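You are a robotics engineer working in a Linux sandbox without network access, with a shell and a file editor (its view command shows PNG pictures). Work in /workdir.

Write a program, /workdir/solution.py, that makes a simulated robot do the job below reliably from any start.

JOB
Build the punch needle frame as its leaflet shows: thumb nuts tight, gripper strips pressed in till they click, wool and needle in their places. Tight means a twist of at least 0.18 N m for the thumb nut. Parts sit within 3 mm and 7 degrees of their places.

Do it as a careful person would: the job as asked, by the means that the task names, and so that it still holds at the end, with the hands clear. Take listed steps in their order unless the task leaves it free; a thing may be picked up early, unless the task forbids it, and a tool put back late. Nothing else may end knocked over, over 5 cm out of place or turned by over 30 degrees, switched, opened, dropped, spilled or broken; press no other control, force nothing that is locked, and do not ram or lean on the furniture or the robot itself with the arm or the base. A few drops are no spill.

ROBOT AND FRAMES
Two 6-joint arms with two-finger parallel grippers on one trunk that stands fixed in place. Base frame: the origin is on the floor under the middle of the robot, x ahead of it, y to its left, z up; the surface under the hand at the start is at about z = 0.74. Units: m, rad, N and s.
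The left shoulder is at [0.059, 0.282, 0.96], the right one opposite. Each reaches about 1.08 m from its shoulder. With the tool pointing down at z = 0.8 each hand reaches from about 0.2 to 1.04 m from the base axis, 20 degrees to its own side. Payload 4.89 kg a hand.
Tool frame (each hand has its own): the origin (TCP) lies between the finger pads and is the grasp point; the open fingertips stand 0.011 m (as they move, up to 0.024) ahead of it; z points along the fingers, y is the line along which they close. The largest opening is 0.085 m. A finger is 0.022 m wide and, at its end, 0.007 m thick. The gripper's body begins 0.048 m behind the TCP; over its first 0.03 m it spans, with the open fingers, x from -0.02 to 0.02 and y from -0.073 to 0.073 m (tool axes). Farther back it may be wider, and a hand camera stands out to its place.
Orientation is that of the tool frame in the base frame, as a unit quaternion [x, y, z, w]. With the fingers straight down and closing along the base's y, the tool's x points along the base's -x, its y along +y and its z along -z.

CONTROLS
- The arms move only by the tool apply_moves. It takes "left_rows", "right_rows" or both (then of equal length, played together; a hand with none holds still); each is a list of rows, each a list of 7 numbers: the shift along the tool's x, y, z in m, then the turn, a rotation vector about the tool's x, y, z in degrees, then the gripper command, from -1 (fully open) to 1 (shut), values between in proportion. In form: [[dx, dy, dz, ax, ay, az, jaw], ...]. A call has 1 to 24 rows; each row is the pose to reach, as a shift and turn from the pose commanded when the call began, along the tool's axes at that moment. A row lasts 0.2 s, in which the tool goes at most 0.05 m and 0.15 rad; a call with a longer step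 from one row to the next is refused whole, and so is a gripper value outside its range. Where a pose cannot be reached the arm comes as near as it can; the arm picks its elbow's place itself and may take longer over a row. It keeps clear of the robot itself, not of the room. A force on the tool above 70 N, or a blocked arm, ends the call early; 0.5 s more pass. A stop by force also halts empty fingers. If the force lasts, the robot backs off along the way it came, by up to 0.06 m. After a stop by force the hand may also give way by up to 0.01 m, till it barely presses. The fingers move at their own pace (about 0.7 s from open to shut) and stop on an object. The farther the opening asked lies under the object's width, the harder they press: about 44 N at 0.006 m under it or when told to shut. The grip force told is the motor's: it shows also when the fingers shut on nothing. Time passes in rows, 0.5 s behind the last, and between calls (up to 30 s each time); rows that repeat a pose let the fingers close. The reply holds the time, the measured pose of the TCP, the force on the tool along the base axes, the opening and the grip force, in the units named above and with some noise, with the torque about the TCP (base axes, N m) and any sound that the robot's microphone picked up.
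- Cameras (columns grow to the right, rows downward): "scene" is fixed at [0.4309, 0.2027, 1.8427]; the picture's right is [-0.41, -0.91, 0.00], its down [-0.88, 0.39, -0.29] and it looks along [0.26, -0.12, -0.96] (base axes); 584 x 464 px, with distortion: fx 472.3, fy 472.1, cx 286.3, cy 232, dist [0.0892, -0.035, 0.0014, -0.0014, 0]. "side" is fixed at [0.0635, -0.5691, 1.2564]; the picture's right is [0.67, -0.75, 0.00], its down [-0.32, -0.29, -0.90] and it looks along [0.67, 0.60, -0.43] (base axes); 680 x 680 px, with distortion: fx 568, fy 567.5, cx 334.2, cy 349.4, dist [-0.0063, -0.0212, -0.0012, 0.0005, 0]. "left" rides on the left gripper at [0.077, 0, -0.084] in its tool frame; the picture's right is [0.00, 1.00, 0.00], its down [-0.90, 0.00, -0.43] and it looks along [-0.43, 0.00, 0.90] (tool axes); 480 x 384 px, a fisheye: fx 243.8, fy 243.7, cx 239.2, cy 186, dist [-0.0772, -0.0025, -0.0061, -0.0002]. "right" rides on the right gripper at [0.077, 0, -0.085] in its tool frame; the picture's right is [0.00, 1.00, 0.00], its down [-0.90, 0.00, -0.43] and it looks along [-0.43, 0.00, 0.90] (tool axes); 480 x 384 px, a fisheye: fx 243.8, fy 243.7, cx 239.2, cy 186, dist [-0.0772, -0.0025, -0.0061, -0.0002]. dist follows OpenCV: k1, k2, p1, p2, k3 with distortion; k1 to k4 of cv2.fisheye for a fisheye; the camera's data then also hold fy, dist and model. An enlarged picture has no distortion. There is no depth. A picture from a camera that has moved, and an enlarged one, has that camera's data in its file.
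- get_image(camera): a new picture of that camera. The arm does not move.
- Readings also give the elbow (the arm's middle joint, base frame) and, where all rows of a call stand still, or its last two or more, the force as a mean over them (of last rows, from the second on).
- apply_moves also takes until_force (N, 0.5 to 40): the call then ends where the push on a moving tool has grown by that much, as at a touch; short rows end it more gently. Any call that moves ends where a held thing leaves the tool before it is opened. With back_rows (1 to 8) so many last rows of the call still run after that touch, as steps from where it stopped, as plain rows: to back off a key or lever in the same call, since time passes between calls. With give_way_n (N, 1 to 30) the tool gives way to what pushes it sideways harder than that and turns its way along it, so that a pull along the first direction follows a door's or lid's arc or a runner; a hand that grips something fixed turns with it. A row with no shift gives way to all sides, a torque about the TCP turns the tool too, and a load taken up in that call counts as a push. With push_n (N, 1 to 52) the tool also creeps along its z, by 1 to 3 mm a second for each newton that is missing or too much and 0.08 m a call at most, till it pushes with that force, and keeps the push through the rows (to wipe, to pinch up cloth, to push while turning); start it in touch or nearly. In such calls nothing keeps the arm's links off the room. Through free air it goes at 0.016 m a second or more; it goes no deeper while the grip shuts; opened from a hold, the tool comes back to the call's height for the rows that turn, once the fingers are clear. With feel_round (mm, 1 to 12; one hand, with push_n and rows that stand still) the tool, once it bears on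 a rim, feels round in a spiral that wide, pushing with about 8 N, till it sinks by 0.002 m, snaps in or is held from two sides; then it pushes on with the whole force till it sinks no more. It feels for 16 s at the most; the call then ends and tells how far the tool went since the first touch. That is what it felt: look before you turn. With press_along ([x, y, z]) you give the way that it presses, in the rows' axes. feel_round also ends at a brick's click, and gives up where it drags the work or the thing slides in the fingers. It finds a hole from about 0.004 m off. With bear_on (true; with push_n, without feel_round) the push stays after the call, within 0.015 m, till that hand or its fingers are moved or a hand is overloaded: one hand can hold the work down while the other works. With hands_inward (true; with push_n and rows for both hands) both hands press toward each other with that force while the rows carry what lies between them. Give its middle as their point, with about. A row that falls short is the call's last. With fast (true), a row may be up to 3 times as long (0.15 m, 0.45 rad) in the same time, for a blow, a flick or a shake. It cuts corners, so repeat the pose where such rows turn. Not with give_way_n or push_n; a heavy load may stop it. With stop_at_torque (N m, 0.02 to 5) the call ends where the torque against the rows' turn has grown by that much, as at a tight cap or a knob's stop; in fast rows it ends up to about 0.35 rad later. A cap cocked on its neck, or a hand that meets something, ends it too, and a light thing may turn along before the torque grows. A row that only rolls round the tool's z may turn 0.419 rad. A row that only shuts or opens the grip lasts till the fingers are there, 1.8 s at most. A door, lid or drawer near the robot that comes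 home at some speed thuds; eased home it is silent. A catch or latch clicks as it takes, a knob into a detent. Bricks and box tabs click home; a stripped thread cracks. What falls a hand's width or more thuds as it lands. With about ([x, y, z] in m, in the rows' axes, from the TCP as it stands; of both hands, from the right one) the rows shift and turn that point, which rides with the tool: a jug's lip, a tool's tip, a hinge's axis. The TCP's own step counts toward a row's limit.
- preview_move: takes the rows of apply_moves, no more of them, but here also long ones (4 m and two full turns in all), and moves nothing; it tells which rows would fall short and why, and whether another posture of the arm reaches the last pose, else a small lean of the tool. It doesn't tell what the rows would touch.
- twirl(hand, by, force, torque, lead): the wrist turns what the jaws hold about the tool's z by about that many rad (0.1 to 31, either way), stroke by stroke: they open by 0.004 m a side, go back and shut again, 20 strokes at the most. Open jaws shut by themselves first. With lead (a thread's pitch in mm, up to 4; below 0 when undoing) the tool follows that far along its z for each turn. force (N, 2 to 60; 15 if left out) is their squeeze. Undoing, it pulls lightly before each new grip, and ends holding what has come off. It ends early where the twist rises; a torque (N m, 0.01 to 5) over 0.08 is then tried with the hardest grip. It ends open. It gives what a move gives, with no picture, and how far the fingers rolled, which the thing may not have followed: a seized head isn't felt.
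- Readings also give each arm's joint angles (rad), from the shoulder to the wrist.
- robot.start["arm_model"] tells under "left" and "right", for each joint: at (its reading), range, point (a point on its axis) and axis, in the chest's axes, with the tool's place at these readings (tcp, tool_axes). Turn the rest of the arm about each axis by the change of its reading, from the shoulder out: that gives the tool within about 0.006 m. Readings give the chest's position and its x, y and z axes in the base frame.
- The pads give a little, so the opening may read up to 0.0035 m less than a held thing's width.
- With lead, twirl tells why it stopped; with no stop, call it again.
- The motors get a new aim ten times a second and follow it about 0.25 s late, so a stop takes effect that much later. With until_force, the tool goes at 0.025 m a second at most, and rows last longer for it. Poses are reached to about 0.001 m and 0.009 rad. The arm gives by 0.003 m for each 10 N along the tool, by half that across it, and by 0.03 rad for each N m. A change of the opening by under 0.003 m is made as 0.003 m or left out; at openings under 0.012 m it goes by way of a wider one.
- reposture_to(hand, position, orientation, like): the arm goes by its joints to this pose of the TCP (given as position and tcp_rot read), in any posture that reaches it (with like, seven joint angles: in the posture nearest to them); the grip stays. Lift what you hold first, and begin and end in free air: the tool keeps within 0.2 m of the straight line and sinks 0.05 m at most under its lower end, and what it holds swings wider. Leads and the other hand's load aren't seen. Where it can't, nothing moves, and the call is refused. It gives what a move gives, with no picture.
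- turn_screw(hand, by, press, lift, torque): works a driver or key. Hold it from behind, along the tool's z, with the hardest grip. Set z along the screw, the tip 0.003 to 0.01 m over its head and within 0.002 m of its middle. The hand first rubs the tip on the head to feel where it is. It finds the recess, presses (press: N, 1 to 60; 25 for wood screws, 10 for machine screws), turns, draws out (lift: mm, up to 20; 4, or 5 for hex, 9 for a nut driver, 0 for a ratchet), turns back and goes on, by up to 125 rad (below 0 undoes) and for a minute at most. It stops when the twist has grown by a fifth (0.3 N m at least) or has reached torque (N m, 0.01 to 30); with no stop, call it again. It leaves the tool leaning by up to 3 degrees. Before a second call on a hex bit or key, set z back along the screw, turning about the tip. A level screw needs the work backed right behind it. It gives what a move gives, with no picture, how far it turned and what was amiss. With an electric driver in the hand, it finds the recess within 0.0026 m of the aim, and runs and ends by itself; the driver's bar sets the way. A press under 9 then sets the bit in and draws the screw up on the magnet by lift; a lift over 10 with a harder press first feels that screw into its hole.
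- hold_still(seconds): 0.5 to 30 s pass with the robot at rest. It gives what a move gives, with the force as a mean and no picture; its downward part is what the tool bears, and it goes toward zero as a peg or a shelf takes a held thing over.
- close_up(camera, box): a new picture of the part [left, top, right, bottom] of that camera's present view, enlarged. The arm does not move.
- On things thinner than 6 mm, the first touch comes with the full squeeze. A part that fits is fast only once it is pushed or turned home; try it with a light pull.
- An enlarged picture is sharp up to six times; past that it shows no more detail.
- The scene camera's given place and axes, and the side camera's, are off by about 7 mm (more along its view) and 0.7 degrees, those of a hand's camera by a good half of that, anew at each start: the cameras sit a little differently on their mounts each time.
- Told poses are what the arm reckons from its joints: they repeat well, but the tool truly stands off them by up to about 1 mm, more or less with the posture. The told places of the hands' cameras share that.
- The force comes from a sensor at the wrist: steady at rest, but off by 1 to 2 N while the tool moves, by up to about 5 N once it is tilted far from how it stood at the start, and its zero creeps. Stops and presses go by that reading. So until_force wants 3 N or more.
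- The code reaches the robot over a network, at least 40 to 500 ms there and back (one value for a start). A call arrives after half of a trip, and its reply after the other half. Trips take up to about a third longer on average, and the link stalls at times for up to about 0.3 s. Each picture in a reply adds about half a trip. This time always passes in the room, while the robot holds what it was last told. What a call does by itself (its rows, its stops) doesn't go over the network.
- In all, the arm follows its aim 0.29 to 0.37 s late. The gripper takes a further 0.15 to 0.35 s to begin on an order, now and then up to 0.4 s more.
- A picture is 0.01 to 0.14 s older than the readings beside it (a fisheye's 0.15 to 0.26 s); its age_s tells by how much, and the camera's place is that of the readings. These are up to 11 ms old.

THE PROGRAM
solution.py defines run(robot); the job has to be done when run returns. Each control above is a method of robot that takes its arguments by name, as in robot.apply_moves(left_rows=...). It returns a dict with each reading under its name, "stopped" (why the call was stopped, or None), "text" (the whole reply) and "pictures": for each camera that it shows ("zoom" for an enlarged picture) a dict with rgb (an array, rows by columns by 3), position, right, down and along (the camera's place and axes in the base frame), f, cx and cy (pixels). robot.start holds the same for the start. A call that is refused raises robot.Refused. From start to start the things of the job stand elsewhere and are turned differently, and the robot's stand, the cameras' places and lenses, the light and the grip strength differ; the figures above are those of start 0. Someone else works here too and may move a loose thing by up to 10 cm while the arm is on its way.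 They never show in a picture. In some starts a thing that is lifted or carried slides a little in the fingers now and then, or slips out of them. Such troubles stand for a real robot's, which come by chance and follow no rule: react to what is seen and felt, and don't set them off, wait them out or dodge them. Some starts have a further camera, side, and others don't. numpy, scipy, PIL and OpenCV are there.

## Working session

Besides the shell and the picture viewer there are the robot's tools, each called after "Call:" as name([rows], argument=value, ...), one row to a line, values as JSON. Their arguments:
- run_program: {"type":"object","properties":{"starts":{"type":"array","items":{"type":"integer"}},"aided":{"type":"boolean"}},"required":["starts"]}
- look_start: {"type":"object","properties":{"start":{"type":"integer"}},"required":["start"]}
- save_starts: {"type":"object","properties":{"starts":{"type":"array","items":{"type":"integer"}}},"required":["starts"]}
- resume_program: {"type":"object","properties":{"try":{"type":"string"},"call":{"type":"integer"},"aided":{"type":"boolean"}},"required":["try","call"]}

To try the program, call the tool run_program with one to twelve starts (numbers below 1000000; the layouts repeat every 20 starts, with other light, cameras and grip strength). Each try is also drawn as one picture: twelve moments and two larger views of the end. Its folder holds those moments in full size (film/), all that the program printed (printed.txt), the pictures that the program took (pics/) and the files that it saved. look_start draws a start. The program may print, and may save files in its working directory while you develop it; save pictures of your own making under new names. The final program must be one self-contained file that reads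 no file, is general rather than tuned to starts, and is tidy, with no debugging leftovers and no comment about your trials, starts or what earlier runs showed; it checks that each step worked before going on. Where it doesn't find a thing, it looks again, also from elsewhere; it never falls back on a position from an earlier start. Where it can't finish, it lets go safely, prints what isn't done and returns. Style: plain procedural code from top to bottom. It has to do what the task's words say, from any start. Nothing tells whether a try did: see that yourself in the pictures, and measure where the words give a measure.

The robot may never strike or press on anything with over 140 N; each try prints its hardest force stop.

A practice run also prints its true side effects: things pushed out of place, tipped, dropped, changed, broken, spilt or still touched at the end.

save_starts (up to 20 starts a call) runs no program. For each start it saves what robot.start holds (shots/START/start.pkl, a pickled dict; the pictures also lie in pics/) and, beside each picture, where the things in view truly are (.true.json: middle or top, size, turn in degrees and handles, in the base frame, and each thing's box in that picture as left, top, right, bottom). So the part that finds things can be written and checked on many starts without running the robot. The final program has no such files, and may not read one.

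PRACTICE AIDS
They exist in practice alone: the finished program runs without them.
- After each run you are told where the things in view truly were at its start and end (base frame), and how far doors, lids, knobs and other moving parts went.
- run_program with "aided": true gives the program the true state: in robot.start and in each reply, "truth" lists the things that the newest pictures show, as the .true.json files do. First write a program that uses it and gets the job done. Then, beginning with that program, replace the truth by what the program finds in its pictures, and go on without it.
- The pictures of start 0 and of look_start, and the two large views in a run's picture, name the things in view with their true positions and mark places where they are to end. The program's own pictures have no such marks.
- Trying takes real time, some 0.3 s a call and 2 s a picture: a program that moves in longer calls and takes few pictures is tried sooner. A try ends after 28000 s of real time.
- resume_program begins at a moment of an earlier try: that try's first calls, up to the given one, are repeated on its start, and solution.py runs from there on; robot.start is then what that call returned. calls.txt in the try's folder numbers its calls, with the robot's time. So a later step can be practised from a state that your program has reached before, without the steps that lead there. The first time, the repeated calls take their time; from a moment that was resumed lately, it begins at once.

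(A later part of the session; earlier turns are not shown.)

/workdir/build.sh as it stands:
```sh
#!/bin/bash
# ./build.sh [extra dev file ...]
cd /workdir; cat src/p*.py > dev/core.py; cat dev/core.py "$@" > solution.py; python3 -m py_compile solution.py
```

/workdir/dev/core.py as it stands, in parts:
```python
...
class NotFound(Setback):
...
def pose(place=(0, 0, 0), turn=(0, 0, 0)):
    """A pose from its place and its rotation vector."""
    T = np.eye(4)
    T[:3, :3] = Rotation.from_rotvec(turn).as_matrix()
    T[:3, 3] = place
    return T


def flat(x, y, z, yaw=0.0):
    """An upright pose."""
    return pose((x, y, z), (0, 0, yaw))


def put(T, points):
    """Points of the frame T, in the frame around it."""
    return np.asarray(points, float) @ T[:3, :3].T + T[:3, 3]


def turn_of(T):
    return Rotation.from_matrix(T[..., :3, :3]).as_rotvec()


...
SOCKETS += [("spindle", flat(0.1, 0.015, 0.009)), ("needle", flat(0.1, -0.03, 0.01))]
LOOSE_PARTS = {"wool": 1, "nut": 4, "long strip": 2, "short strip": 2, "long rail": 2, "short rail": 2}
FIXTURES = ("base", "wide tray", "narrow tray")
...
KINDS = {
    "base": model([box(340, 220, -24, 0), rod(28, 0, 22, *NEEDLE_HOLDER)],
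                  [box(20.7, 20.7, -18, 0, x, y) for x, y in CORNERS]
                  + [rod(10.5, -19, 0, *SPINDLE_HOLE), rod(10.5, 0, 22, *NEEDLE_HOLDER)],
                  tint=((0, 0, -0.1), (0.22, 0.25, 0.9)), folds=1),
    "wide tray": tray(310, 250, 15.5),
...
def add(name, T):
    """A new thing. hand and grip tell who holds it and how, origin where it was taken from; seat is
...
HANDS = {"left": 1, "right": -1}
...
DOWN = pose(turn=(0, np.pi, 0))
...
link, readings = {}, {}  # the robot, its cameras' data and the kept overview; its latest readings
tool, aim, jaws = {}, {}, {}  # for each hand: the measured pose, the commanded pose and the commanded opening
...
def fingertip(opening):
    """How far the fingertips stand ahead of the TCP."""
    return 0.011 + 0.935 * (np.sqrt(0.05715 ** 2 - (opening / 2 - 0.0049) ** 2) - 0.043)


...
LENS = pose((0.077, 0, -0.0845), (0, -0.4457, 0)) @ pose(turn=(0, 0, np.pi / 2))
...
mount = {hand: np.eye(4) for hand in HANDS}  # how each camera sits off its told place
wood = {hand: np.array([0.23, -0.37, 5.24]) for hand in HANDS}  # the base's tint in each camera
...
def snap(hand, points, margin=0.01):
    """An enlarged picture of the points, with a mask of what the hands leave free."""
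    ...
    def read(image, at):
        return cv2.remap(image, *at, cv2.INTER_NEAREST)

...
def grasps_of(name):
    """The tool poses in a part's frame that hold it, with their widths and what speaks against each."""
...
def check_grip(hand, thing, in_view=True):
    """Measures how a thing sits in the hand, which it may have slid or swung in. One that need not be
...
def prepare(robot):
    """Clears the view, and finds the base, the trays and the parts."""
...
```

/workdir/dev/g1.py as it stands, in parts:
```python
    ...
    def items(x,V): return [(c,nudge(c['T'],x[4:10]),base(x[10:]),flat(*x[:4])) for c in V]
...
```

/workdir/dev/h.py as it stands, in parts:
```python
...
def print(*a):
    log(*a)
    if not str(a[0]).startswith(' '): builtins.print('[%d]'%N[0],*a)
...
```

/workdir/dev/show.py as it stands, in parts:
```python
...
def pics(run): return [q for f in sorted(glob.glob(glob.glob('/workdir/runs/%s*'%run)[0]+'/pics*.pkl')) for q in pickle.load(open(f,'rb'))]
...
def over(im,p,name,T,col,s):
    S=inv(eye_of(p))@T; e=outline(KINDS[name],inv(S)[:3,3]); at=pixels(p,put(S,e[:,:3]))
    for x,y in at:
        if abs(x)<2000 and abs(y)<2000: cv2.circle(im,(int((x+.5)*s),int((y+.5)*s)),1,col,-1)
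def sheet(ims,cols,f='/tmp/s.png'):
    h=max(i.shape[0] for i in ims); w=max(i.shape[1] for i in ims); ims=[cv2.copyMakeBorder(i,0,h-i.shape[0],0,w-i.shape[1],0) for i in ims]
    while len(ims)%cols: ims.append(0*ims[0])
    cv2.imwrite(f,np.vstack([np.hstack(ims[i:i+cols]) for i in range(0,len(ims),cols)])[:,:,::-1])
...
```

View /tmp/s.png

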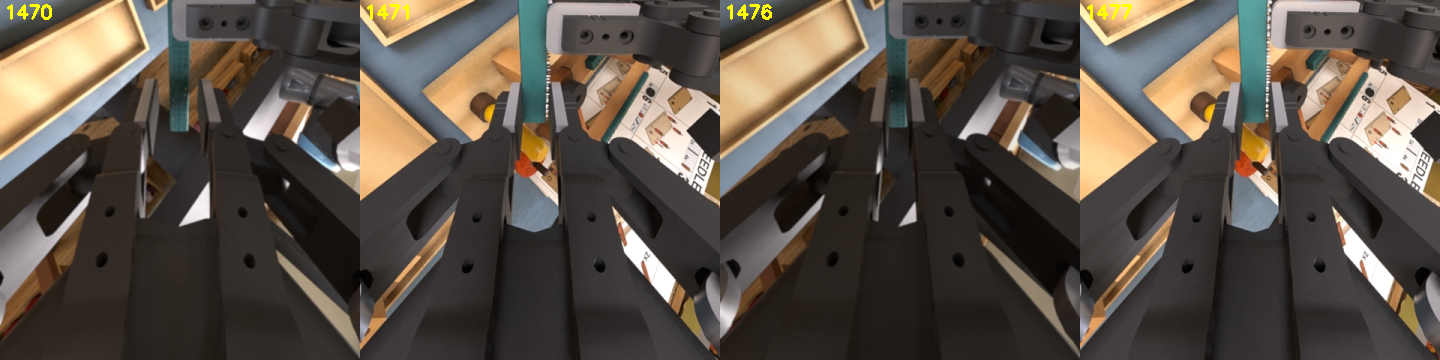

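```bash
cd /workdir/dev; python3 - <<'EOF'
from core import *
np.set_printoptions(precision=1,suppress=True)
L=pose([0.6284, 0.0754, 0.9034],Rotation.from_quat([0.905, -0.18, -0.086, 0.375]).as_rotvec())
R=pose([0.6581, 0.024, 0.8984],Rotation.from_quat([0.181, 0.906, 0.376, 0.068]).as_rotvec())
X=inv(R)@L; print(X[:3,3]*1e3); print(X[:3,:3].round(2).tolist())
print('tip in right frame',put(X,[0,0,fingertip(0.012)])*1e3, fingertip(0.012),fingertip(0.016),fingertip(0.024))
P,W,F=grasps_of('short strip')
for T,w,f in zip(P,W,F):
    if abs(T[0,2])<0.01 and T[0,0]<0 and abs(abs(T[0,3])-0.032)<.001: print(w,T[:3,3]*1e3,T[:3,2],put(T,[0,0,fingertip(w)])*1e3,round(f,2))
EOF
cd ..; python3 - <<'EOF'
import cv2,numpy as np
ims=[cv2.imread('/workdir/runs/040_start199/pics/%d_zoom.png'%n) for n in (1470,1471,1477)]
print(ims[0].shape)
h=ims[0].shape[0]
cv2.imwrite('/tmp/s.png',np.hstack([cv2.resize(i[:h//2,h//3:h*5//6],(480,480),interpolation=cv2.INTER_CUBIC) for i in ims]))
EOF
```

```text
[47.  28.8 22.5]
[[-1.0, 0.0, 0.01], [-0.01, 0.0, -1.0], [-0.0, -1.0, -0.0]]
tip in right frame [47.4  4.6 22.4] 0.024220351007854878 0.024151580103230944 0.023816281202103183
0.012 [-32.    0.   27.2] [ 0.  0. -1.] [-32.   0.   3.] 0.19
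0.012 [-32.    0.   29.2] [ 0.  0. -1.] [-32.   0.   5.] 0.32
0.012 [-32.    0.   32.7] [ 0.  0. -1.] [-32.    0.    8.5] 0.45
0.012 [-32.    0.  -13.2] [-0.  0.  1.] [-32.   0.  11.] 0.19
0.012 [-32.    0.  -15.2] [-0.  0.  1.] [-32.   0.   9.] 0.3
0.012 [-32.    0.  -18.7] [-0.  0.  1.] [-32.    0.    5.5] 0.45
0.016 [-32.  -20.2   8. ] [ 0.  1. -0.] [-32.   4.   8.] 0.22
0.016 [-32.  -22.2   8. ] [ 0.  1. -0.] [-32.   2.   8.] 0.34
0.016 [-32.  -25.7   8. ] [ 0.  1. -0.] [-32.   -1.5   8. ] 0.57
0.016 [-32.   20.2   8. ] [-0. -1.  0.] [-32.  -4.   8.] 0.22
0.016 [-32.   22.2   8. ] [-0. -1.  0.] [-32.  -2.   8.] 0.34
0.016 [-32.   25.7   8. ] [-0. -1.  0.] [-32.    1.5   8. ] 0.57
0.012 [32.   0.  27.2] [ 0.  0. -1.] [32.  0.  3.] 0.19
0.012 [32.   0.  29.2] [ 0.  0. -1.] [32.  0.  5.] 0.32
0.012 [32.   0.  32.7] [ 0.  0. -1.] [32.   0.   8.5] 0.45
0.012 [ 32.    0.  -13.2] [-0.  0.  1.] [32.  0. 11.] 0.19
0.012 [ 32.    0.  -15.2] [-0.  0.  1.] [32.  0.  9.] 0.3
0.012 [ 32.    0.  -18.7] [-0.  0.  1.] [32.   0.   5.5] 0.45
0.016 [ 32.  -20.2   8. ] [ 0.  1. -0.] [32.  4.  8.] 0.22
0.016 [ 32.  -22.2   8. ] [ 0.  1. -0.] [32.  2.  8.] 0.34
0.016 [ 32.  -25.7   8. ] [ 0.  1. -0.] [32.  -1.5  8. ] 0.57
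0.016 [32.  20.2  8. ] [-0. -1.  0.] [32. -4.  8.] 0.22
0.016 [32.  22.2  8. ] [-0. -1.  0.] [32. -2.  8.] 0.34
0.016 [32.  25.7  8. ] [-0. -1.  0.] [32.   1.5  8. ] 0.57
(480, 480, 3)
```

View /tmp/s.png

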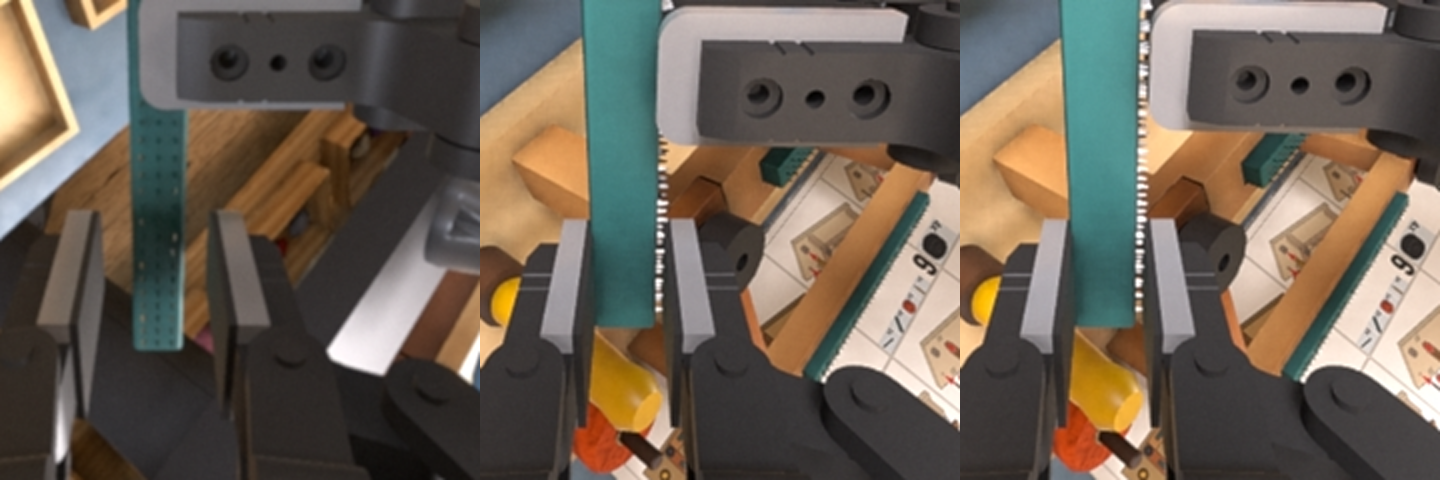

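```bash
cd /workdir; grep -c "fingers missed the .* strip" runs/03[3-8]*/log.txt | grep -v ":0"; python3 - <<'EOF'
import glob,re
for f in sorted(glob.glob('runs/03[78]*/log.txt')):
    L=open(f).read().split('\n')
    for i,l in enumerate(L):
        if re.search(r'plan \w+ strip \w+ pass',l):
            out=[];c=0
            for m in L[i+1:i+40]:
                if 'fit check_grip' in m or 'closed' in m or '!' in m or 'TOUCH' in m or 'STOP' in m: out.append(re.sub(r'\s+',' ',m.split('] ',1)[1])[:62].split(' at ')[0].replace('fit check_grip','').replace(' strip',''))
                if 'check_base' in m: break
            print(f[5:17],re.sub(r'\s+',' ',l)[:100]); print('     ',' | '.join(out)[:420])
EOF
```

```text
runs/033_start138/log.txt:4
runs/033_start154/log.txt:2
037_start153 [955] plan short strip right pass cost 1.89 lean 0 open 22 grasp [-32. -22.2 8. ] 3s
       closed w 16.0 g 30 [-0.9, 0.8, 1.8] |   short 0.67 d [-0.4 0.5 -0. ] [ 0 0 -1] a |   short 0.67 d [-0.4 0.5 -0. ] [ 0 0 -1] a |   short 0.77 d [-0.8 0.1 0.2] [0 2 1] |   short 0.99 d [ 0.1 -0.6 0. ] [0 0 2] |   short 0.99 d [ 0.1 -0.6 0. ] [0 0 2] |  closed w 12.0 g 30 [-0.7, -0.1, 1.7] |   short 0.84 d [0.8 0. 0. ] [0 0 0] |   short 0.84 d [0.8 0. 0. ] [0 0 0] |   short 0.97 d [ 0.5 -0.2 0.1] [0 0 0] |   short 0.97
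037_start158 [753] plan short strip right pass cost 2.11 lean 0 open 22 grasp [-32. 25.7 8. ] 3s
       closed w 14.1 g 28 [-0.4, -1.2, -0.3] |   short 0.85 d [0. 1.3 0. ] [0 0 3] |   short 0.85 d [0. 1.3 0. ] [0 0 3] |   short 0.85 d [ 0.8 -0.4 0.1] [ 0 0 -1] a |   short 0.85 d [ 0.8 -0.4 0.1] [ 0 0 -1] a |  closed w 12.0 g 45 [3.1, -0.7, 0.7] |   short 0.66 d [-0.8 0.6 -0. ] [0 0 2] |   short 0.66 d [-0.8 0.6 -0. ] [0 0 2] |   short 0.88 d [-0.2 0. -0.4] [ 0 -6 1] at |   short 0.85 d [ 0.7 -0.5 0. ] [ 0 0 -1] a |   
037_start159 [910] plan short strip right pass cost 1.69 lean 0 open 28 grasp [-32. 22.2 8. ] 4s
       closed w 16.0 g 26 [1.1, 0.3, -0.1] |   short 0.86 d [ 0.1 0.2 -0. ] [0 0 1] |   short 0.86 d [ 0.1 0.2 -0. ] [0 0 1] |   short 0.80 d [-0.3 0.2 -0. ] [0 0 1] |   short 0.80 d [-0.3 0.2 -0. ] [0 0 1] |  closed w 12.1 g 29 [0.2, 1.8, 1.3] |   short 0.73 d [-0.2 0.1 0. ] [0 0 1] |   short 0.73 d [-0.2 0.1 0. ] [0 0 1] |   short 0.82 d [-0.5 -0.1 0.7] [ 0 13 4] a |   short 0.79 d [-0. -1.1 0.1] [ 0 0 -3] at |   short 0
037_start162 [622] plan long strip right pass cost 2.21 lean 0 open 22 grasp [-58. 25.7 8. ] 3s
       closed w 16.0 g 29 [0.7, 0.5, 0.3] |   long 0.82 d [0.1 0.6 0. ] [0 0 2] |   long 0.82 d [0.1 0.6 0. ] [0 0 2] |   long 0.75 d [-0.2 -0.4 0.1] [ 0 0 -1] at |   long 0.75 d [-0.2 -0.4 0.1] [ 0 0 -1] at |   long 0.91 d [ 0.6 -0.1 0.7] [ 0 -5 2] at |  closed w 11.9 g 29 [-1.3, 1.9, 3.4] |   long 0.71 d [-0. 0.9 0. ] [0 0 1] |   long 0.71 d [-0. 0.9 0. ] [0 0 1] |   long 0.81 d [-0. 0.4 0.1] [ 0 -4 2] |   long 0.80 d [-
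037_start162 [716] plan short strip right pass cost 1.96 lean 2 open 28 grasp [-32. 22.2 8. ] 4s
       closed w 16.0 g 28 [1.0, -0.2, 0.0] |  . apply_moves right {'until_force': 8} p [719.6 -86.3 816.5]  |  ! the short has slipped out
037_start162 [743] plan short strip right pass cost 1.86 lean 2 open 28 grasp [ 32. -22.2 8. ] 3s
       closed w 16.0 g 28 [0.4, 0.8, 0.1] |   short 0.86 d [ 1.2 0.1 -0.1] [0 0 0] |   short 0.86 d [ 1.2 0.1 -0.1] [0 0 0] |   short 0.83 d [-0.2 -0.2 -0. ] [0 0 0] at |   short 0.83 d [-0.2 -0.2 -0. ] [0 0 0] at |  closed w 11.9 g 28 [-2.0, 0.9, 5.3] |   short 0.87 d [-0.4 1. 0.1] [0 0 3] |   short 0.87 d [-0.4 1. 0.1] [0 0 3] |   short 0.62 d [ 0. -0.7 0. ] [ 0 0 -2] at |   short 0.62 d [ 0. -0.7 0. ] [ 0 0 -2] at |   s
037_start163 [800] plan short strip right pass cost 2.00 lean 0 open 22 grasp [-32. 20.2 8. ] 5s
       closed w 16.0 g 47 [-1.2, 0.4, 0.8] |   short 0.98 d [-0.5 0.2 -0. ] [0 0 0] |   short 0.98 d [-0.5 0.2 -0. ] [0 0 0] |   short 0.88 d [-0.7 0.3 -0. ] [0 0 1] |   short 0.88 d [-0.7 0.3 -0. ] [0 0 1] |  closed w 12.0 g 46 [1.3, -0.2, -0.2] |   short 0.80 d [ 0.2 0.8 -0. ] [0 0 1] |   short 0.80 d [ 0.2 0.8 -0. ] [0 0 1] |   short 0.87 d [-0.4 -0.1 -0. ] [ 0 0 -1]  |   short 0.87 d [-0.4 -0.1 -0. ] [ 0 0 -1] 
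037_start164 [701] plan short strip right pass cost 1.69 lean 0 open 28 grasp [ 16. -22.2 8. ] 8s
       closed w 16.0 g 44 [0.2, 0.3, 1.1] |   short 0.98 d [-1.4 -0.1 0. ] [0 0 0] |   short 0.98 d [-1.4 -0.1 0. ] [0 0 0] |   short 0.98 d [ 0.2 -0. -0. ] [0 0 0] |   short 0.98 d [ 0.2 -0. -0. ] [0 0 0] |  closed w 12.0 g 29 [1.0, 2.7, 0.8] |   short 0.74 d [ 1.2 -0.7 0. ] [ 0 0 -4] a |   short 0.74 d [ 1.2 -0.7 0. ] [ 0 0 -4] a |   short 0.84 d [ 0.6 0. -0. ] [ 0 -3 -2] a |   short 0.74 d [-0.1 -0.3 -0. ] [0 0 0] at | 
037_start173 [883] plan short strip right pass cost 1.94 lean 0 open 22 grasp [-32. -22.2 8. ] 4s
       closed w 16.0 g 39 [-0.4, 0.1, -0.3] |   short 0.97 d [-0.2 0.1 0. ] [0 0 0] |   short 0.97 d [-0.2 0.1 0. ] [0 0 0] |   short 0.99 d [-0.4 0.4 0. ] [ 0 0 -1] at |   short 0.99 d [-0.4 0.4 0. ] [ 0 0 -1] at |  closed w 12.0 g 39 [-1.0, -2.7, 2.6] |   short 0.73 d [0. 0.4 0. ] [0 0 3] |   short 0.73 d [0. 0.4 0. ] [0 0 3] |   short 0.92 d [ 0.3 -0.1 1.4] [ -1 -59 4] |   short 0.84 d [ 0.4 0.1 -0. ] [ 0 0 -1] a |   sh
037_start174 [688] plan long strip right pass cost 2.69 lean 0 open 28 grasp [-16. 22.2 8. ] 5s
       closed w 16.1 g 31 [-0.3, -0.1, 1.1] |   long 0.39 d [-0.1 0.3 -0. ] [0 0 0] |   long 0.39 d [-0.1 0.3 -0. ] [0 0 0] |   long 0.98 d [-1. 0.3 -0.1] [0 0 0] |   long 0.97 d [ 0. 0. -0.] [0 0 0] |   long 0.90 d [-0.2 0.2 -0. ] [0 0 0] |   long 0.90 d [-0.2 0.2 -0. ] [0 0 0] |  closed w 11.9 g 30 [4.6, 2.1, -1.0] |   long 0.43 d [0.1 0.4 0. ] [0 0 1]
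037_start174 [781] plan short strip right pass cost 1.69 lean 0 open 28 grasp [ 32. -22.2 8. ] 6s
       closed w 16.1 g 30 [-0.5, 0.0, 1.6] |   short 0.95 d [-0.3 -0.2 -0.1] [ 0 0 -2]  |   short 0.95 d [-0.3 -0.2 -0.1] [ 0 0 -2]  |   short 0.77 d [ 0.5 0.2 -0.1] [0 0 0] |   short 0.77 d [ 0.5 0.2 -0.1] [0 0 0] |  closed w 11.9 g 29 [1.5, -0.8, -0.3] |   short 0.55 d [-0.8 0.6 -0. ] [0 0 2] |   short 0.55 d [-0.8 0.6 -0. ] [0 0 2] |   short 0.79 d [-0.6 0.3 3.6] [ 0 -81 2] a |   short 0.71 d [-0. 0. 0.] [0 0 0] |   sho
037_start178 [736] plan short strip right pass cost 2.15 lean 3 open 22 grasp [-16. 25.7 8. ] 5s
       closed w 16.1 g 38 [0.0, -1.1, 0.2] |   short 0.78 d [-0.3 0.7 0. ] [0 0 2] |   short 0.78 d [-0.3 0.7 0. ] [0 0 2] |   short 0.80 d [ 0.1 -0.2 0. ] [0 0 1] |   short 0.80 d [ 0.1 -0.2 0. ] [0 0 1] |  closed w 12.5 g 39 [0.4, 0.5, 2.5] |   short 0.83 d [ 0.6 0.6 -0. ] [0 0 3] |   short 0.83 d [ 0.6 0.6 -0. ] [0 0 3] |   short 0.91 d [0.3 1.1 0. ] [0 0 3] |   short 0.91 d [0.3 1.1 0. ] [0 0 3]
038_start165 [748] plan short strip right pass cost 1.69 lean 0 open 28 grasp [-16. 22.2 8. ] 2s
       closed w 15.9 g 22 [-0.3, 0.0, 0.8] |   short 0.80 d [-0.5 0.6 0.1] [0 0 3] |   short 0.80 d [-0.5 0.6 0.1] [0 0 3] |   short 0.91 d [-0.1 -0.2 0.1] [0 0 1] |   short 0.91 d [-0.1 -0.2 0.1] [0 0 1] |  closed w 12.0 g 22 [1.2, 3.2, -2.1] |   short 0.90 d [ 0.2 -0.5 -0. ] [0 0 0] at |   short 0.90 d [ 0.2 -0.5 -0. ] [0 0 0] at |   short 0.84 d [0.4 1. 0.1] [0 0 3] |   short 0.84 d [0.4 1. 0.1] [0 0 3]
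038_start165 [802] plan short strip right pass cost 1.70 lean 0 open 28 grasp [-16. -22.2 8. ] 3s
       closed w 15.9 g 21 [-0.7, -0.3, 0.5] |   short 0.87 d [0.1 0.4 0.1] [ 0 0 -1] |   short 0.87 d [0.1 0.4 0.1] [ 0 0 -1] |   short 0.79 d [0.4 0.2 0.1] [ 0 0 -2] |   short 0.79 d [0.4 0.2 0.1] [ 0 0 -2] |  closed w 12.0 g 22 [2.4, 3.4, -1.5] |   short 0.90 d [-0.6 0.2 0. ] [0 0 3] |   short 0.90 d [-0.6 0.2 0. ] [0 0 3] |   short 0.93 d [ 0.5 -0. 0. ] [0 0 0] |   short 0.93 d [ 0.5 -0. 0. ] [0 0 0]
038_start167 [820] plan short strip left pass cost 1.71 lean 0 open 28 grasp [-16. 22.2 8. ] 4s
       closed w 16.1 g 25 [0.0, 0.5, -0.1] |   short 0.98 d [-0.6 0.7 -0. ] [0 0 1] |   short 0.98 d [-0.6 0.7 -0. ] [0 0 1] |   short 0.96 d [0.4 0.4 0.1] [0 0 1] |   short 0.96 d [0.4 0.4 0.1] [0 0 1] |  closed w 12.0 g 25 [-1.6, -1.7, 1.2] |   short 0.79 d [-0.2 0.6 0.1] [0 0 2] |   short 0.79 d [-0.2 0.6 0.1] [0 0 2] |   short 0.91 d [-0. 0.2 0.1] [0 0 1] |   short 0.91 d [-0. 0.2 0.1] [0 0 1]
038_start168 [724] plan long strip left pass cost 3.62 lean 15 open 28 grasp [-64.6 -24.8 8. ] 6s
       closed w 16.0 g 26 [0.5, 0.0, 0.1] |   long 0.74 d [-0.3 0.3 -0. ] [0 0 0] |   long 0.74 d [-0.3 0.3 -0. ] [0 0 0] |   long 0.83 d [-0.7 0.2 -2.3] [ 0 -35 -2]  |  ! the left hand has no clear way |  . apply_moves left {'until_force': 8} p [752.1 186.3 859.7] F
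038_start168 [760] plan long strip right pass cost 1.79 lean 0 open 28 grasp [-32. -22.2 8. ] 9s
       closed w 16.0 g 27 [-0.1, -0.3, 0.4] |   long 0.97 d [-0.1 -0.4 0. ] [ 0 0 -1] at |   long 0.97 d [-0.1 -0.4 0. ] [ 0 0 -1] at |   long 0.94 d [-0.2 0. -0. ] [0 0 0] |   long 0.94 d [-0.2 0. -0. ] [0 0 0] |  closed w 12.0 g 26 [-0.5, -0.3, 0.6] |   long 0.48 d [ 0. -0.5 0. ] [ 0 0 -3] |   long 0.48 d [ 0. -0.5 0. ] [ 0 0 -3] |   long 0.86 d [ 0.9 -0. 0.2] [ 0 7 -1] |   long 0.82 d [0. 0. 0.] [0 0 0] |   long 0.97 d 
038_start168 [855] plan short strip right pass cost 1.70 lean 0 open 28 grasp [-32. 22.2 8. ] 4s
       closed w 16.0 g 26 [0.6, 0.6, 0.9] |   short 1.00 d [-0.1 -0.2 0. ] [0 0 1] |   short 1.00 d [-0.1 -0.2 0. ] [0 0 1] |   short 0.90 d [ 0.2 -0.1 -0. ] [0 0 0] at |   short 0.90 d [ 0.2 -0.1 -0. ] [0 0 0] at |  closed w 12.0 g 28 [-1.0, -0.9, 1.2] |   short 0.95 d [-0.3 -0.5 -0. ] [0 0 0] at |   short 0.95 d [-0.3 -0.5 -0. ] [0 0 0] at |   short 0.99 d [-0.4 -0.4 -0. ] [ 0 0 -1]  |   short 0.99 d [-0.4 -0.4 -0. ] [ 0
038_start169 [755] plan short strip right pass cost 1.76 lean 0 open 28 grasp [ 32. -22.2 8. ] 4s
       closed w 16.0 g 22 [-0.8, -0.4, 1.3] |   short 0.92 d [ 0.9 0.3 -0.1] [0 0 1] |   short 0.92 d [ 0.9 0.3 -0.1] [0 0 1] |   short 0.91 d [ 0.2 -0. 0. ] [0 0 1] |   short 0.91 d [ 0.2 -0. 0. ] [0 0 1] |  closed w 12.1 g 21 [-0.5, 0.5, -1.6] |   short 0.98 d [ 0.7 -0. 0.1] [0 0 0] |   short 0.98 d [ 0.7 -0. 0.1] [0 0 0] |   short 0.98 d [-0.7 -0.1 0. ] [0 0 0] |   short 0.98 d [-0.7 -0.1 0. ] [0 0 0]
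038_start169 [905] plan short strip right pass cost 1.69 lean 0 open 28 grasp [-16. -22.2 8. ] 3s
       closed w 16.0 g 19 [-1.0, -0.5, 0.0] |   short 0.93 d [-0.2 0.1 0.1] [0 0 0] |   short 0.93 d [-0.2 0.1 0.1] [0 0 0] |   short 0.80 d [-0.1 0.2 0.1] [0 0 1] |   short 0.80 d [-0.1 0.2 0.1] [0 0 1] |  closed w 12.1 g 22 [-0.3, 0.5, -0.3] |   short 0.94 d [ 0.4 -0. 0. ] [0 0 0] |   short 0.94 d [ 0.4 -0. 0. ] [0 0 0] |   short 1.00 d [ 0.5 -0.2 0. ] [ 0 0 -1] a |   short 1.00 d [ 0.5 -0.2 0. ] [ 0 0 -1] a
038_start170 [703] plan long strip right pass cost 1.89 lean 0 open 28 grasp [-58. -22.2 8. ] 5s
       closed w 16.1 g 30 [-0.4, 0.9, -2.1] |   long 0.90 d [ 0. 0.1 -0. ] [0 0 1] |   long 0.90 d [ 0. 0.1 -0. ] [0 0 1] |   long 0.93 d [ 0. -0.2 -0. ] [0 0 0] |   long 0.93 d [ 0. -0.2 -0. ] [0 0 0] |  closed w 12.1 g 30 [0.0, 1.2, 1.9] |   long 0.82 d [0.3 0.2 0. ] [0 0 0] |   long 0.82 d [0.3 0.2 0. ] [0 0 0] |   long 0.96 d [ 0.5 -0.2 0. ] [ 0 0 -1] at |   long 0.96 d [ 0.5 -0.2 0. ] [ 0 0 -1] at
038_start170 [756] plan short strip right pass cost 1.69 lean 0 open 28 grasp [-32. 22.2 8. ] 5s
       closed w 16.1 g 30 [0.5, 0.6, -2.0] |   short 0.86 d [ 0.2 -0.3 0.1] [ 0 0 -1] a |   short 0.86 d [ 0.2 -0.3 0.1] [ 0 0 -1] a |   short 0.89 d [ 0.1 -0.3 0.1] [0 0 0] |   short 0.89 d [ 0.1 -0.3 0.1] [0 0 0] |  closed w 12.1 g 30 [-0.4, -1.0, -0.4] |   short 0.67 d [ 0.5 -0.4 0. ] [ 0 0 -2] a |   short 0.67 d [ 0.5 -0.4 0. ] [ 0 0 -2] a |   short 0.96 d [0.5 0.1 0.2] [ 0 -3 -3] at |   short 0.98 d [ 0.1 0.6 -0. ] [0
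038_start170 [809] plan short strip left pass cost 1.74 lean 3 open 28 grasp [-32. -20.2 8. ] 7s
       closed w 16.1 g 30 [0.0, -0.4, 0.3] |   short 0.92 d [0.5 0.5 0. ] [ 0 0 -2] |   short 0.92 d [0.5 0.5 0. ] [ 0 0 -2] |   short 0.80 d [-0.5 -0.3 -0. ] [0 0 0] at |   short 0.80 d [-0.5 -0.3 -0. ] [0 0 0] at |  closed w 12.4 g 29 [-0.9, -1.6, -1.9] |   short 0.77 d [-1.1 -0.2 -0. ] [0 0 1] at |   short 0.77 d [-1.1 -0.2 -0. ] [0 0 1] at |   short 0.89 d [-0.4 0.2 0. ] [0 0 1] |   short 0.89 d [-0.4 0.2 0. ] [0 0 1]
038_start171 [736] plan short strip right pass cost 2.69 lean 15 open 22 grasp [-38.6 24.8 8. ] 5s
       closed w 16.0 g 24 [-0.8, 0.7, 1.1] |   short 0.98 d [0.7 0.3 0.1] [0 0 2] |   short 0.98 d [0.7 0.3 0.1] [0 0 2] |   short 0.99 d [-0.3 -0. 0. ] [0 0 0] |   short 0.99 d [-0.3 -0. 0. ] [0 0 0] |  closed w 12.0 g 24 [0.8, 0.5, -0.2] |   short 0.96 d [0.3 0.6 0.1] [0 0 1] |   short 0.96 d [0.3 0.6 0.1] [0 0 1] |   short 0.97 d [-0.8 -0.2 -0. ] [0 0 0] at |   short 0.97 d [-0.8 -0.2 -0. ] [0 0 0] at
038_start172 [772] plan long strip right pass cost 1.80 lean 0 open 28 grasp [-16. -22.2 8. ] 5s
       closed w 16.0 g 42 [0.4, 0.8, 0.0] |   long 0.40 d [-0.1 0.2 0. ] [ 0 0 -1] |   long 0.40 d [-0.1 0.2 0. ] [ 0 0 -1] |   long 0.90 d [-0.9 0.2 0.4] [ 0 -14 -3] a |   long 0.89 d [0. 0. 0.] [0 0 0] |   long 0.79 d [ 0.2 -0.2 -0. ] [ 0 0 -1] a |   long 0.79 d [ 0.2 -0.2 -0. ] [ 0 0 -1] a |  closed w 12.0 g 28 [1.6, 2.5, 1.2] |   long 0.78 d [-0. 0.5 -0. ] [0 0 2] |   long 0.78 d [-0. 0.5 -0. ] [0 0 2] |   long 0.71 d 
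038_start172 [857] plan long strip right pass cost 1.78 lean 0 open 28 grasp [-16. -22.2 8. ] 6s
       closed w 16.0 g 42 [0.4, 0.4, 0.5] |   long 0.81 d [-0.3 0.2 -0. ] [ 0 0 -2] at |   long 0.81 d [-0.3 0.2 -0. ] [ 0 0 -2] at |   long 0.82 d [-0.1 0. 0. ] [ 0 0 -1] |   long 0.82 d [-0.1 0. 0. ] [ 0 0 -1] |  closed w 12.0 g 41 [0.7, 0.0, 1.4] |   long 0.88 d [-0.1 0.7 0. ] [0 0 3] |   long 0.88 d [-0.1 0.7 0. ] [0 0 3] |   long 0.95 d [ 0.2 0.1 -0. ] [0 0 1] |   long 0.95 d [ 0.2 0.1 -0. ] [0 0 1]
038_start172 [919] plan short strip right pass cost 1.70 lean 0 open 28 grasp [-16. -22.2 8. ] 3s
       closed w 16.0 g 42 [1.4, 0.7, -0.2] |   short 0.49 d [-0.8 0.5 -0. ] [ 0 0 -4] a |   short 0.49 d [-0.8 0.5 -0. ] [ 0 0 -4] a |   short 0.87 d [-5. -0.1 -3.1] [ 0 -27 -1] |   short 0.99 d [0. 0. 0.] [0 0 0] |   short 0.84 d [ 0.8 -0. 0. ] [0 0 1] |   short 0.84 d [ 0.8 -0. 0. ] [0 0 1] |  closed w 12.0 g 42 [-0.5, 0.7, 0.7] |   short 0.79 d [0.7 0.7 0. ] [0 0 3] |   short 0.79 d [0.7 0.7 0. ] [0 0 3] |   short 0.88 
038_start175 [691] plan long strip left pass cost 1.98 lean 0 open 28 grasp [-32. 25.7 8. ] 4s
       closed w 15.8 g 26 [-0.7, 0.5, 0.9] |   long 0.86 d [ 0.1 0. -0. ] [0 0 0] |   long 0.86 d [ 0.1 0. -0. ] [0 0 0] |   long 0.80 d [-0.2 0.5 -0. ] [0 0 2] |   long 0.80 d [-0.2 0.5 -0. ] [0 0 2] |  closed w 11.9 g 28 [0.1, 0.2, 0.9] |   long 0.57 d [ 0.2 -0.1 0. ] [0 0 0] |   long 0.57 d [ 0.2 -0.1 0. ] [0 0 0] |   long 0.87 d [ 0.5 -0.1 0.2] [0 2 2] |   long 0.87 d [-0. -0. 0.] [0 0 0] |   long 0.41 d [-0.2 0.4 0. ]
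038_start176 [683] plan long strip right pass cost 2.13 lean 3 open 28 grasp [-58. 25.7 8. ] 3s
       closed w 15.9 g 43 [-0.2, -0.2, 0.3] |   long 0.26 d [-0. 0.4 0. ] [0 0 0] |   long 0.26 d [-0. 0.4 0. ] [0 0 0] |   long 0.93 d [-2.1 0.5 -0.3] [ 0 -2 1] at |   long 0.96 d [ 0.1 -0. 0. ] [0 0 0] |   long 0.82 d [0.3 0.7 0. ] [ 0 0 -1] |   long 0.82 d [0.3 0.7 0. ] [ 0 0 -1] |  closed w 12.3 g 43 [-0.2, 0.7, 3.0] |   long 0.62 d [-0.2 -0.1 0. ] [ 0 0 -1] at |   long 0.62 d [-0.2 -0.1 0. ] [ 0 0 -1] at |   long 0.77
038_start176 [739] plan long strip left pass cost 1.73 lean 0 open 28 grasp [-16. 22.2 8. ] 6s
       closed w 15.9 g 43 [0.3, 1.0, -0.6] |  . apply_moves left {'until_force': 8} p [708. -57.6 823.9] F  |  ! the long has slipped out
038_start176 [808] plan short strip right pass cost 1.70 lean 0 open 28 grasp [-32. 22.2 8. ] 5s
       closed w 15.9 g 43 [-0.2, 0.4, -0.1] |   short 0.84 d [0.1 0.6 0.1] [0 0 2] |   short 0.84 d [0.1 0.6 0.1] [0 0 2] |   short 0.86 d [-0. -0.1 0.1] [ 0 0 -1] at |   short 0.86 d [-0. -0.1 0.1] [ 0 0 -1] at |  closed w 12.0 g 43 [0.7, 3.4, 0.3] |   short 0.83 d [0. 0. 0.1] [0 0 0] |   short 0.83 d [0. 0. 0.1] [0 0 0] |   short 0.96 d [-0.4 -1.1 -0. ] [ 0 0 -2]  |   short 0.96 d [-0.4 -1.1 -0. ] [ 0 0 -2] 
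038_start176 [860] plan short strip right pass cost 1.70 lean 0 open 28 grasp [-32. 22.2 8. ] 4s
       closed w 15.9 g 43 [-0.3, 0.0, 0.2] |   short 0.84 d [-0.6 0.5 0.1] [0 0 1] |   short 0.84 d [-0.6 0.5 0.1] [0 0 1] |   short 0.93 d [ 0.1 -0.1 0. ] [ 0 0 -1] a |   short 0.93 d [ 0.1 -0.1 0. ] [ 0 0 -1] a |  closed w 12.0 g 43 [0.2, 2.3, -0.6] |   short 0.91 d [-0.7 -0. -0. ] [0 0 0] |   short 0.91 d [-0.7 -0. -0. ] [0 0 0] |   short 0.86 d [ 0.1 -0.9 -0. ] [ 0 0 -2]  |   short 0.86 d [ 0.1 -0.9 -0. ] [ 0 0 -2] 
038_start179 [938] plan short strip right pass cost 1.69 lean 0 open 28 grasp [-32. 22.2 8. ] 6s
       closed w 16.1 g 39 [0.0, 1.5, 0.7] |   short 0.92 d [0.2 0.8 0.1] [0 0 2] |   short 0.92 d [0.2 0.8 0.1] [0 0 2] |   short 0.88 d [-0.4 -0.3 0.1] [ 0 0 -1] a |   short 0.88 d [-0.4 -0.3 0.1] [ 0 0 -1] a |  closed w 12.0 g 40 [0.9, 2.7, 2.5] |   short 0.87 d [ 0.1 -0. 0.1] [0 0 0] |   short 0.87 d [ 0.1 -0. 0.1] [0 0 0] |   short 0.87 d [-0.5 0.2 0.1] [0 0 0] |   short 0.87 d [-0.5 0.2 0.1] [0 0 0]
038_start193 [811] plan short strip right pass cost 1.77 lean 0 open 28 grasp [ 32. -22.2 8. ] 5s
       closed w 16.0 g 32 [-1.0, 0.0, 0.0] |   short 0.73 d [ 0.3 0.3 -0. ] [0 0 0] |   short 0.73 d [ 0.3 0.3 -0. ] [0 0 0] |   short 0.91 d [ 0. 0. -0.2] [ 0 0 -1] |   short 0.81 d [ 0.2 0.3 -0. ] [0 0 0] |   short 0.81 d [ 0.2 0.3 -0. ] [0 0 0] |  closed w 12.5 g 33 [-0.1, -1.3, 0.2] |   short 0.72 d [-0.4 -0.4 0. ] [0 0 0] |   short 0.72 d [-0.4 -0.4 0. ] [0 0 0] |   short 0.78 d [-0.1 -0.1 -0.4] [ 0 11 5]  |   short 0
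```

```bash
cd /workdir; cat dev/t64.py | head -50; cat runs/039_start199/pics/1463_zoom.json; echo; ls runs/039_start199/pics | grep png | sort -n | head -20 | tr '\n' ' '; cat dev/mk.py
```

```text
import sys,glob,json,time,resource,pickle,faulthandler
faulthandler.enable()
sys.path.insert(0,'/workdir/dev')
from core import *
import core
from PIL import Image
run_=sys.argv[1]
files=sorted(glob.glob('/workdir/runs/%s/pics/*_zoom.png'%run_))
def load(f):
    j=json.load(open(f[:-4]+'.json')); j={k:(np.array(v) if isinstance(v,list) else v) for k,v in j.items()}
    j['rgb']=np.array(Image.open(f).convert('RGB')); return j
class R:
    class Refused(Exception): pass
    def __init__(s):
        s.T={'left':flat(0.5359,0.2841,1.0614)@DOWN,'right':flat(0.5182,-0.2135,1.0928)@DOWN}; s.o={'left':.085,'right':.085}; s.k=0
        s.start=s.rd(); s.start['pictures']={c:load('/workdir/runs/%s/pics/000_%s.png'%(run_,c)) for c in('left','right','scene')}
    def rd(s):
        r={'stopped':None,'text':''}
        for h in HANDS:
            r[h+'_position']=s.T[h][:3,3].copy(); r[h+'_tcp_rot']=Rotation.from_matrix(s.T[h][:3,:3]).as_quat(); r[h+'_opening']=s.o[h]
            r[h+'_contact_force']=np.zeros(3); r[h+'_grip_force']=0; r[h+'_wrist_torque']=np.zeros(3)
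        return r
    def apply_moves(s,**k):
        for h in HANDS:
            if h+'_rows' in k:
                r=k[h+'_rows'][-1]; s.T[h]=aim[h]@pose(r[:3],np.radians(r[3:6])); s.o[h]=(1-r[6])/2*.085
        return s.rd()
    def close_up(s,camera,box):
        if s.k>=len(files): print('out of pictures'); raise SystemExit
        p=load(files[s.k]); s.k+=1
        print(files[s.k-1][-12:],camera,'off %.1f'%(1e3*norm(p['position']-(s.T[camera]@LENS)[:3,3])) if camera!='scene' else '','t %.0f'%(time.time()-t0),'MB',resource.getrusage(0).ru_maxrss//1024,flush=True)
        return dict(s.rd(),pictures={'zoom':p})
_spot=core.spot
def sp(v,name,**k):
    r=_spot(v,name,**k); print('  spot',name,r is not None,'t %.0f'%(time.time()-t0),'MB',resource.getrusage(0).ru_maxrss//1024,flush=True); return r
core.spot=sp
t0=time.time()
core.prepare(R())
{"position": [0.5651, -0.0022, 0.9595], "right": [0.2764, 0.6517, 0.7063], "down": [0.7236, -0.6249, 0.2935], "along": [0.6326, 0.4299, -0.6442], "f": 350.5, "cx": 220.3, "cy": 292.0, "age_s": 0.22}
000_left.png 000_right.png 000_scene.png 000_side.png 008_zoom.png 011_zoom.png 013_zoom.png 016_zoom.png 019_zoom.png 023_zoom.png 026_zoom.png 028_zoom.png 031_zoom.png 035_zoom.png 039_zoom.png 042_zoom.png 046_zoom.png 049_zoom.png 051_zoom.png 053_zoom.png #!/usr/bin/env python3
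"""mk.py [last=N] [from=runs/dir:i] [extra.py]"""
import sys,base64,zlib,pickle,subprocess
tail='';files=['dev/h.py']
for a in sys.argv[1:]:
    if a.startswith('last='): tail+='LAST=%s\n'%a[5:]
    elif a.startswith('from='):
        d,i=a[5:].split(':'); b=open('/workdir/%s/ck%02d.pkl'%(d,int(i)),'rb').read(); print('call',pickle.loads(b)['n']); tail+='RESUME=%r\n'%base64.b64encode(zlib.compress(b)).decode()
    elif a.startswith('pic='):
        import glob; d,n=a[4:].split(':'); n=int(n); d=glob.glob('/workdir/runs/%s*'%d)[0]
        S=max((S for S in (pickle.load(open(f,'rb')) for f in glob.glob(d+'/ck*.pkl')) if S['n']<=n),key=lambda S:S['n'])
        q=[q for f in sorted(glob.glob(d+'/pics*.pkl')) for q in pickle.load(open(f,'rb')) if q['n']==n][0]
        S.update(n=n,things=q['things'],synthetic=True); print(d,'call',n,'index',S['i'],[(t['name'],t['trouble']) for t in q['things'] if t['trouble']])
        tail+='RESUME=%r\n'%base64.b64encode(zlib.compress(pickle.dumps(S))).decode()
    else: files.append(a)
open('/tmp/tail.py','w').write(tail); subprocess.run(['/workdir/build.sh',*files,'/tmp/tail.py'])
```

```bash
cd /workdir; ./build.sh; cd dev; sed -e '/^core.prepare/d' -e 's/^        print(files.*//' -e 's/print(.  spot.*; return r/return r/' t64.py > u5.py; cat >> u5.py <<'EOF'
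np.set_printoptions(precision=1,suppress=True,linewidth=200)
core.survey=lambda b:None; core.overview=lambda:None; core.find_leaflet=lambda b:None
rob=R(); core.prepare(rob)
for h in HANDS: print(h,mount[h][:3,3]*1e3,turn_of(mount[h])*1e3)
pickle.dump((mount,wood,[{k:v for k,v in t.items() if k!='kind'} for t in things]),open('/tmp/cal199.pkl','wb'))
EOF
python3 u5.py 039_start199; cat > u6.py <<'EOF'
import sys,json,pickle
from show import *
from PIL import Image
np.set_printoptions(precision=1,suppress=True,linewidth=200)
m,w,th=pickle.load(open('/tmp/cal199.pkl','rb')); mount.update(m); wood.update(w)
def load(f):
    j=json.load(open(f+'.json')); j={k:(np.array(v) if isinstance(v,list) else v) for k,v in j.items()}
    j['rgb']=np.array(Image.open(f+'.png').convert('RGB')); return j
def told(s): return pose(s['position'],Rotation.from_matrix(np.stack([s['right'],s['down'],s['along']],1)).as_rotvec())
R=pose([0.6581, 0.024, 0.8984],Rotation.from_quat([0.181, 0.906, 0.376, 0.068]).as_rotvec())
lens=inv(R)@told(load('../runs/040_start199/pics/1471_zoom')); print(lens[:3,3]*1e3,turn_of(inv(LENS)@lens)*1e3)
link['cameras']={'right':load('../runs/039_start199/pics/000_right')}
readings.update(right_opening=0.016,left_opening=0.02); tool['left']=flat(0.38,0.56,1.1)@DOWN
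P,W,F=grasps_of('short strip'); ims=[]
for n in sys.argv[1:]:
    s=load('../runs/039_start199/pics/%s_zoom'%n); tool['right']=told(s)@inv(lens)
    core.call=lambda *a,**k:{'pictures':{'zoom':s}}
    if not things:
        g=[T for T,w in zip(P,W) if w>.015 and abs(T[0,2])<.01 and T[2,1]>.9 and abs(abs(T[1,3])-.0222)<.0005 and abs(inv(T)[0,3]-.032)<.001][0]
        t=add('short strip',tool['right']@inv(g)); t.update(hand='right',grip=inv(g),width=.016)
    t['pose']=tool['right']@t['grip']; print('before',put(t['grip'],[[0,0,8e-3],[-.016,0,8e-3],[.016,0,8e-3]]).ravel()*1e3)
    core.check_grip('right',t); print(n,'after ',put(t['grip'],[[0,0,8e-3],[-.016,0,8e-3],[.016,0,8e-3]]).ravel()*1e3, turn_of(t['grip']@g)*1e3)
    p=core.snap('right',np.array([tool['right'][:3,3]])); im=cv2.resize(p['rgb'],None,fx=1.4,fy=1.4); over(im,p,'short strip',t['pose'],(255,0,0),1.4); ims.append(im)
sheet(ims,len(ims))
EOF
python3 u6.py 1461 1463
```

```text
left [2.  2.  6.5] [ 0.6 -8.4  0.1]
right [5.7 1.4 5.9] [ 10.2 -10.8   4.5]
[ 76.8  -0.1 -84.6] [ 0.   0.  -0.7]
before [32.   0.  22.2 16.   0.  22.2 48.   0.  22.2]
1461 after  [31.7  3.2 22.  15.7  3.  21.9 47.7  3.4 22.1] [-0.2 -6.7 12.3]
before [31.7  3.2 22.  15.7  3.  21.9 47.7  3.4 22.1]
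1463 after  [31.7  3.2 22.  15.7  3.  21.9 47.7  3.4 22.1] [-0.2 -6.8 11.6]
```

View /tmp/s.png

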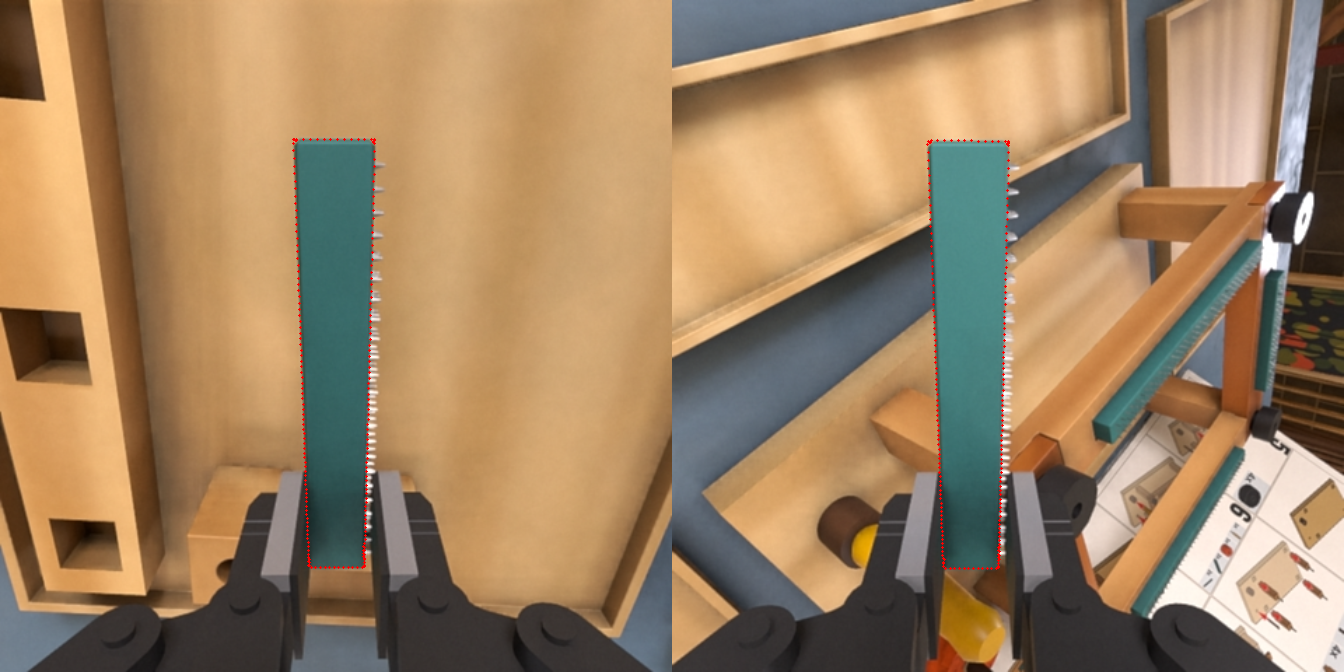

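```bash
cd /workdir/dev; python3 - <<'EOF'
from show import *
import os
np.set_printoptions(precision=1,suppress=True,linewidth=200)
for d in sorted(glob.glob('/workdir/runs/03[78]*')):
    if not glob.glob(d+'/pics00.pkl'): continue
    P=pics(os.path.basename(d)); out={'left':[],'right':[]}
    for q in P:
        if q['by'].startswith('check_grip<carry') and q['fits']:
            name,T,s=max(q['fits'],key=lambda f:f[2])
            if s>.7 and name in('leg','nut','spindle','needle'):
                out[q['hand']].append((put(inv(q['tool'])@T,KINDS[name]['middle'] if name=='nut' else [0,0,.075])*1e3)[1])
    print(os.path.basename(d),*['%s %5.1f (%d, sd %.1f)'%(h,np.median(v),len(v),np.std(v)) if v else '%s    -          '%h for h,v in out.items()])
EOF
cd ..; for s in 180 181 187; do grep -n . runs/039_start$s/printed.txt; done
```

```text
037_start153 left   0.0 (7, sd 0.4) right   0.4 (5, sd 0.2)
037_start158 left   0.1 (5, sd 0.2) right   0.2 (6, sd 0.2)
037_start159 left  -1.2 (5, sd 0.2) right   0.0 (4, sd 0.1)
037_start160 left   0.6 (5, sd 0.4) right  -0.3 (6, sd 0.1)
037_start161 left   0.2 (7, sd 0.3) right   0.4 (4, sd 0.2)
037_start162 left   0.3 (9, sd 0.3) right   0.4 (2, sd 0.0)
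037_start163 left   0.4 (8, sd 0.2) right   0.5 (2, sd 0.1)
037_start164 left  -0.6 (3, sd 0.0) right  -0.1 (7, sd 0.2)
037_start173 left   0.4 (7, sd 0.2) right   0.3 (4, sd 0.1)
037_start174 left   0.8 (5, sd 0.0) right   0.4 (6, sd 0.1)
037_start178 left   1.3 (5, sd 0.2) right   0.5 (6, sd 0.1)
038_start165 left   0.0 (7, sd 0.3) right   0.6 (3, sd 0.1)
038_start166 left   0.3 (7, sd 0.3) right   0.3 (3, sd 0.2)
038_start167 left   0.4 (5, sd 0.2) right   0.4 (6, sd 0.2)
038_start168 left  -0.5 (3, sd 0.1) right  -0.3 (7, sd 0.2)
038_start169 left  -0.1 (8, sd 0.1) right   0.2 (3, sd 0.1)
038_start170 left   0.6 (3, sd 0.2) right  -0.1 (8, sd 0.1)
038_start171 left   0.3 (8, sd 0.2) right   0.2 (1, sd 0.0)
038_start172 left   0.8 (8, sd 0.2) right   0.1 (3, sd 0.0)
038_start175 left  -0.4 (4, sd 0.3) right   0.4 (5, sd 0.2)
038_start176 left  -0.7 (7, sd 0.3) right   0.4 (3, sd 0.2)
038_start179 left   0.4 (8, sd 0.2) right   0.6 (4, sd 0.5)
038_start193 left   0.5 (7, sd 0.3) right   0.6 (4, sd 0.4)
1:Setback: the long rail has slipped out.
2:Setback: the fingers missed the short strip.
3:Setback: the fingers missed the short strip.
4:The frame is built.
1:Setback: the fingers missed the short strip.
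2:The frame is built.
1:Setback: the short rail has slipped out.
2:Setback: the short rail has slipped out.
3:Setback: the fingers met something on their way to the nut.
4:Setback: the fingers missed the short strip.
5:The frame is built.
```

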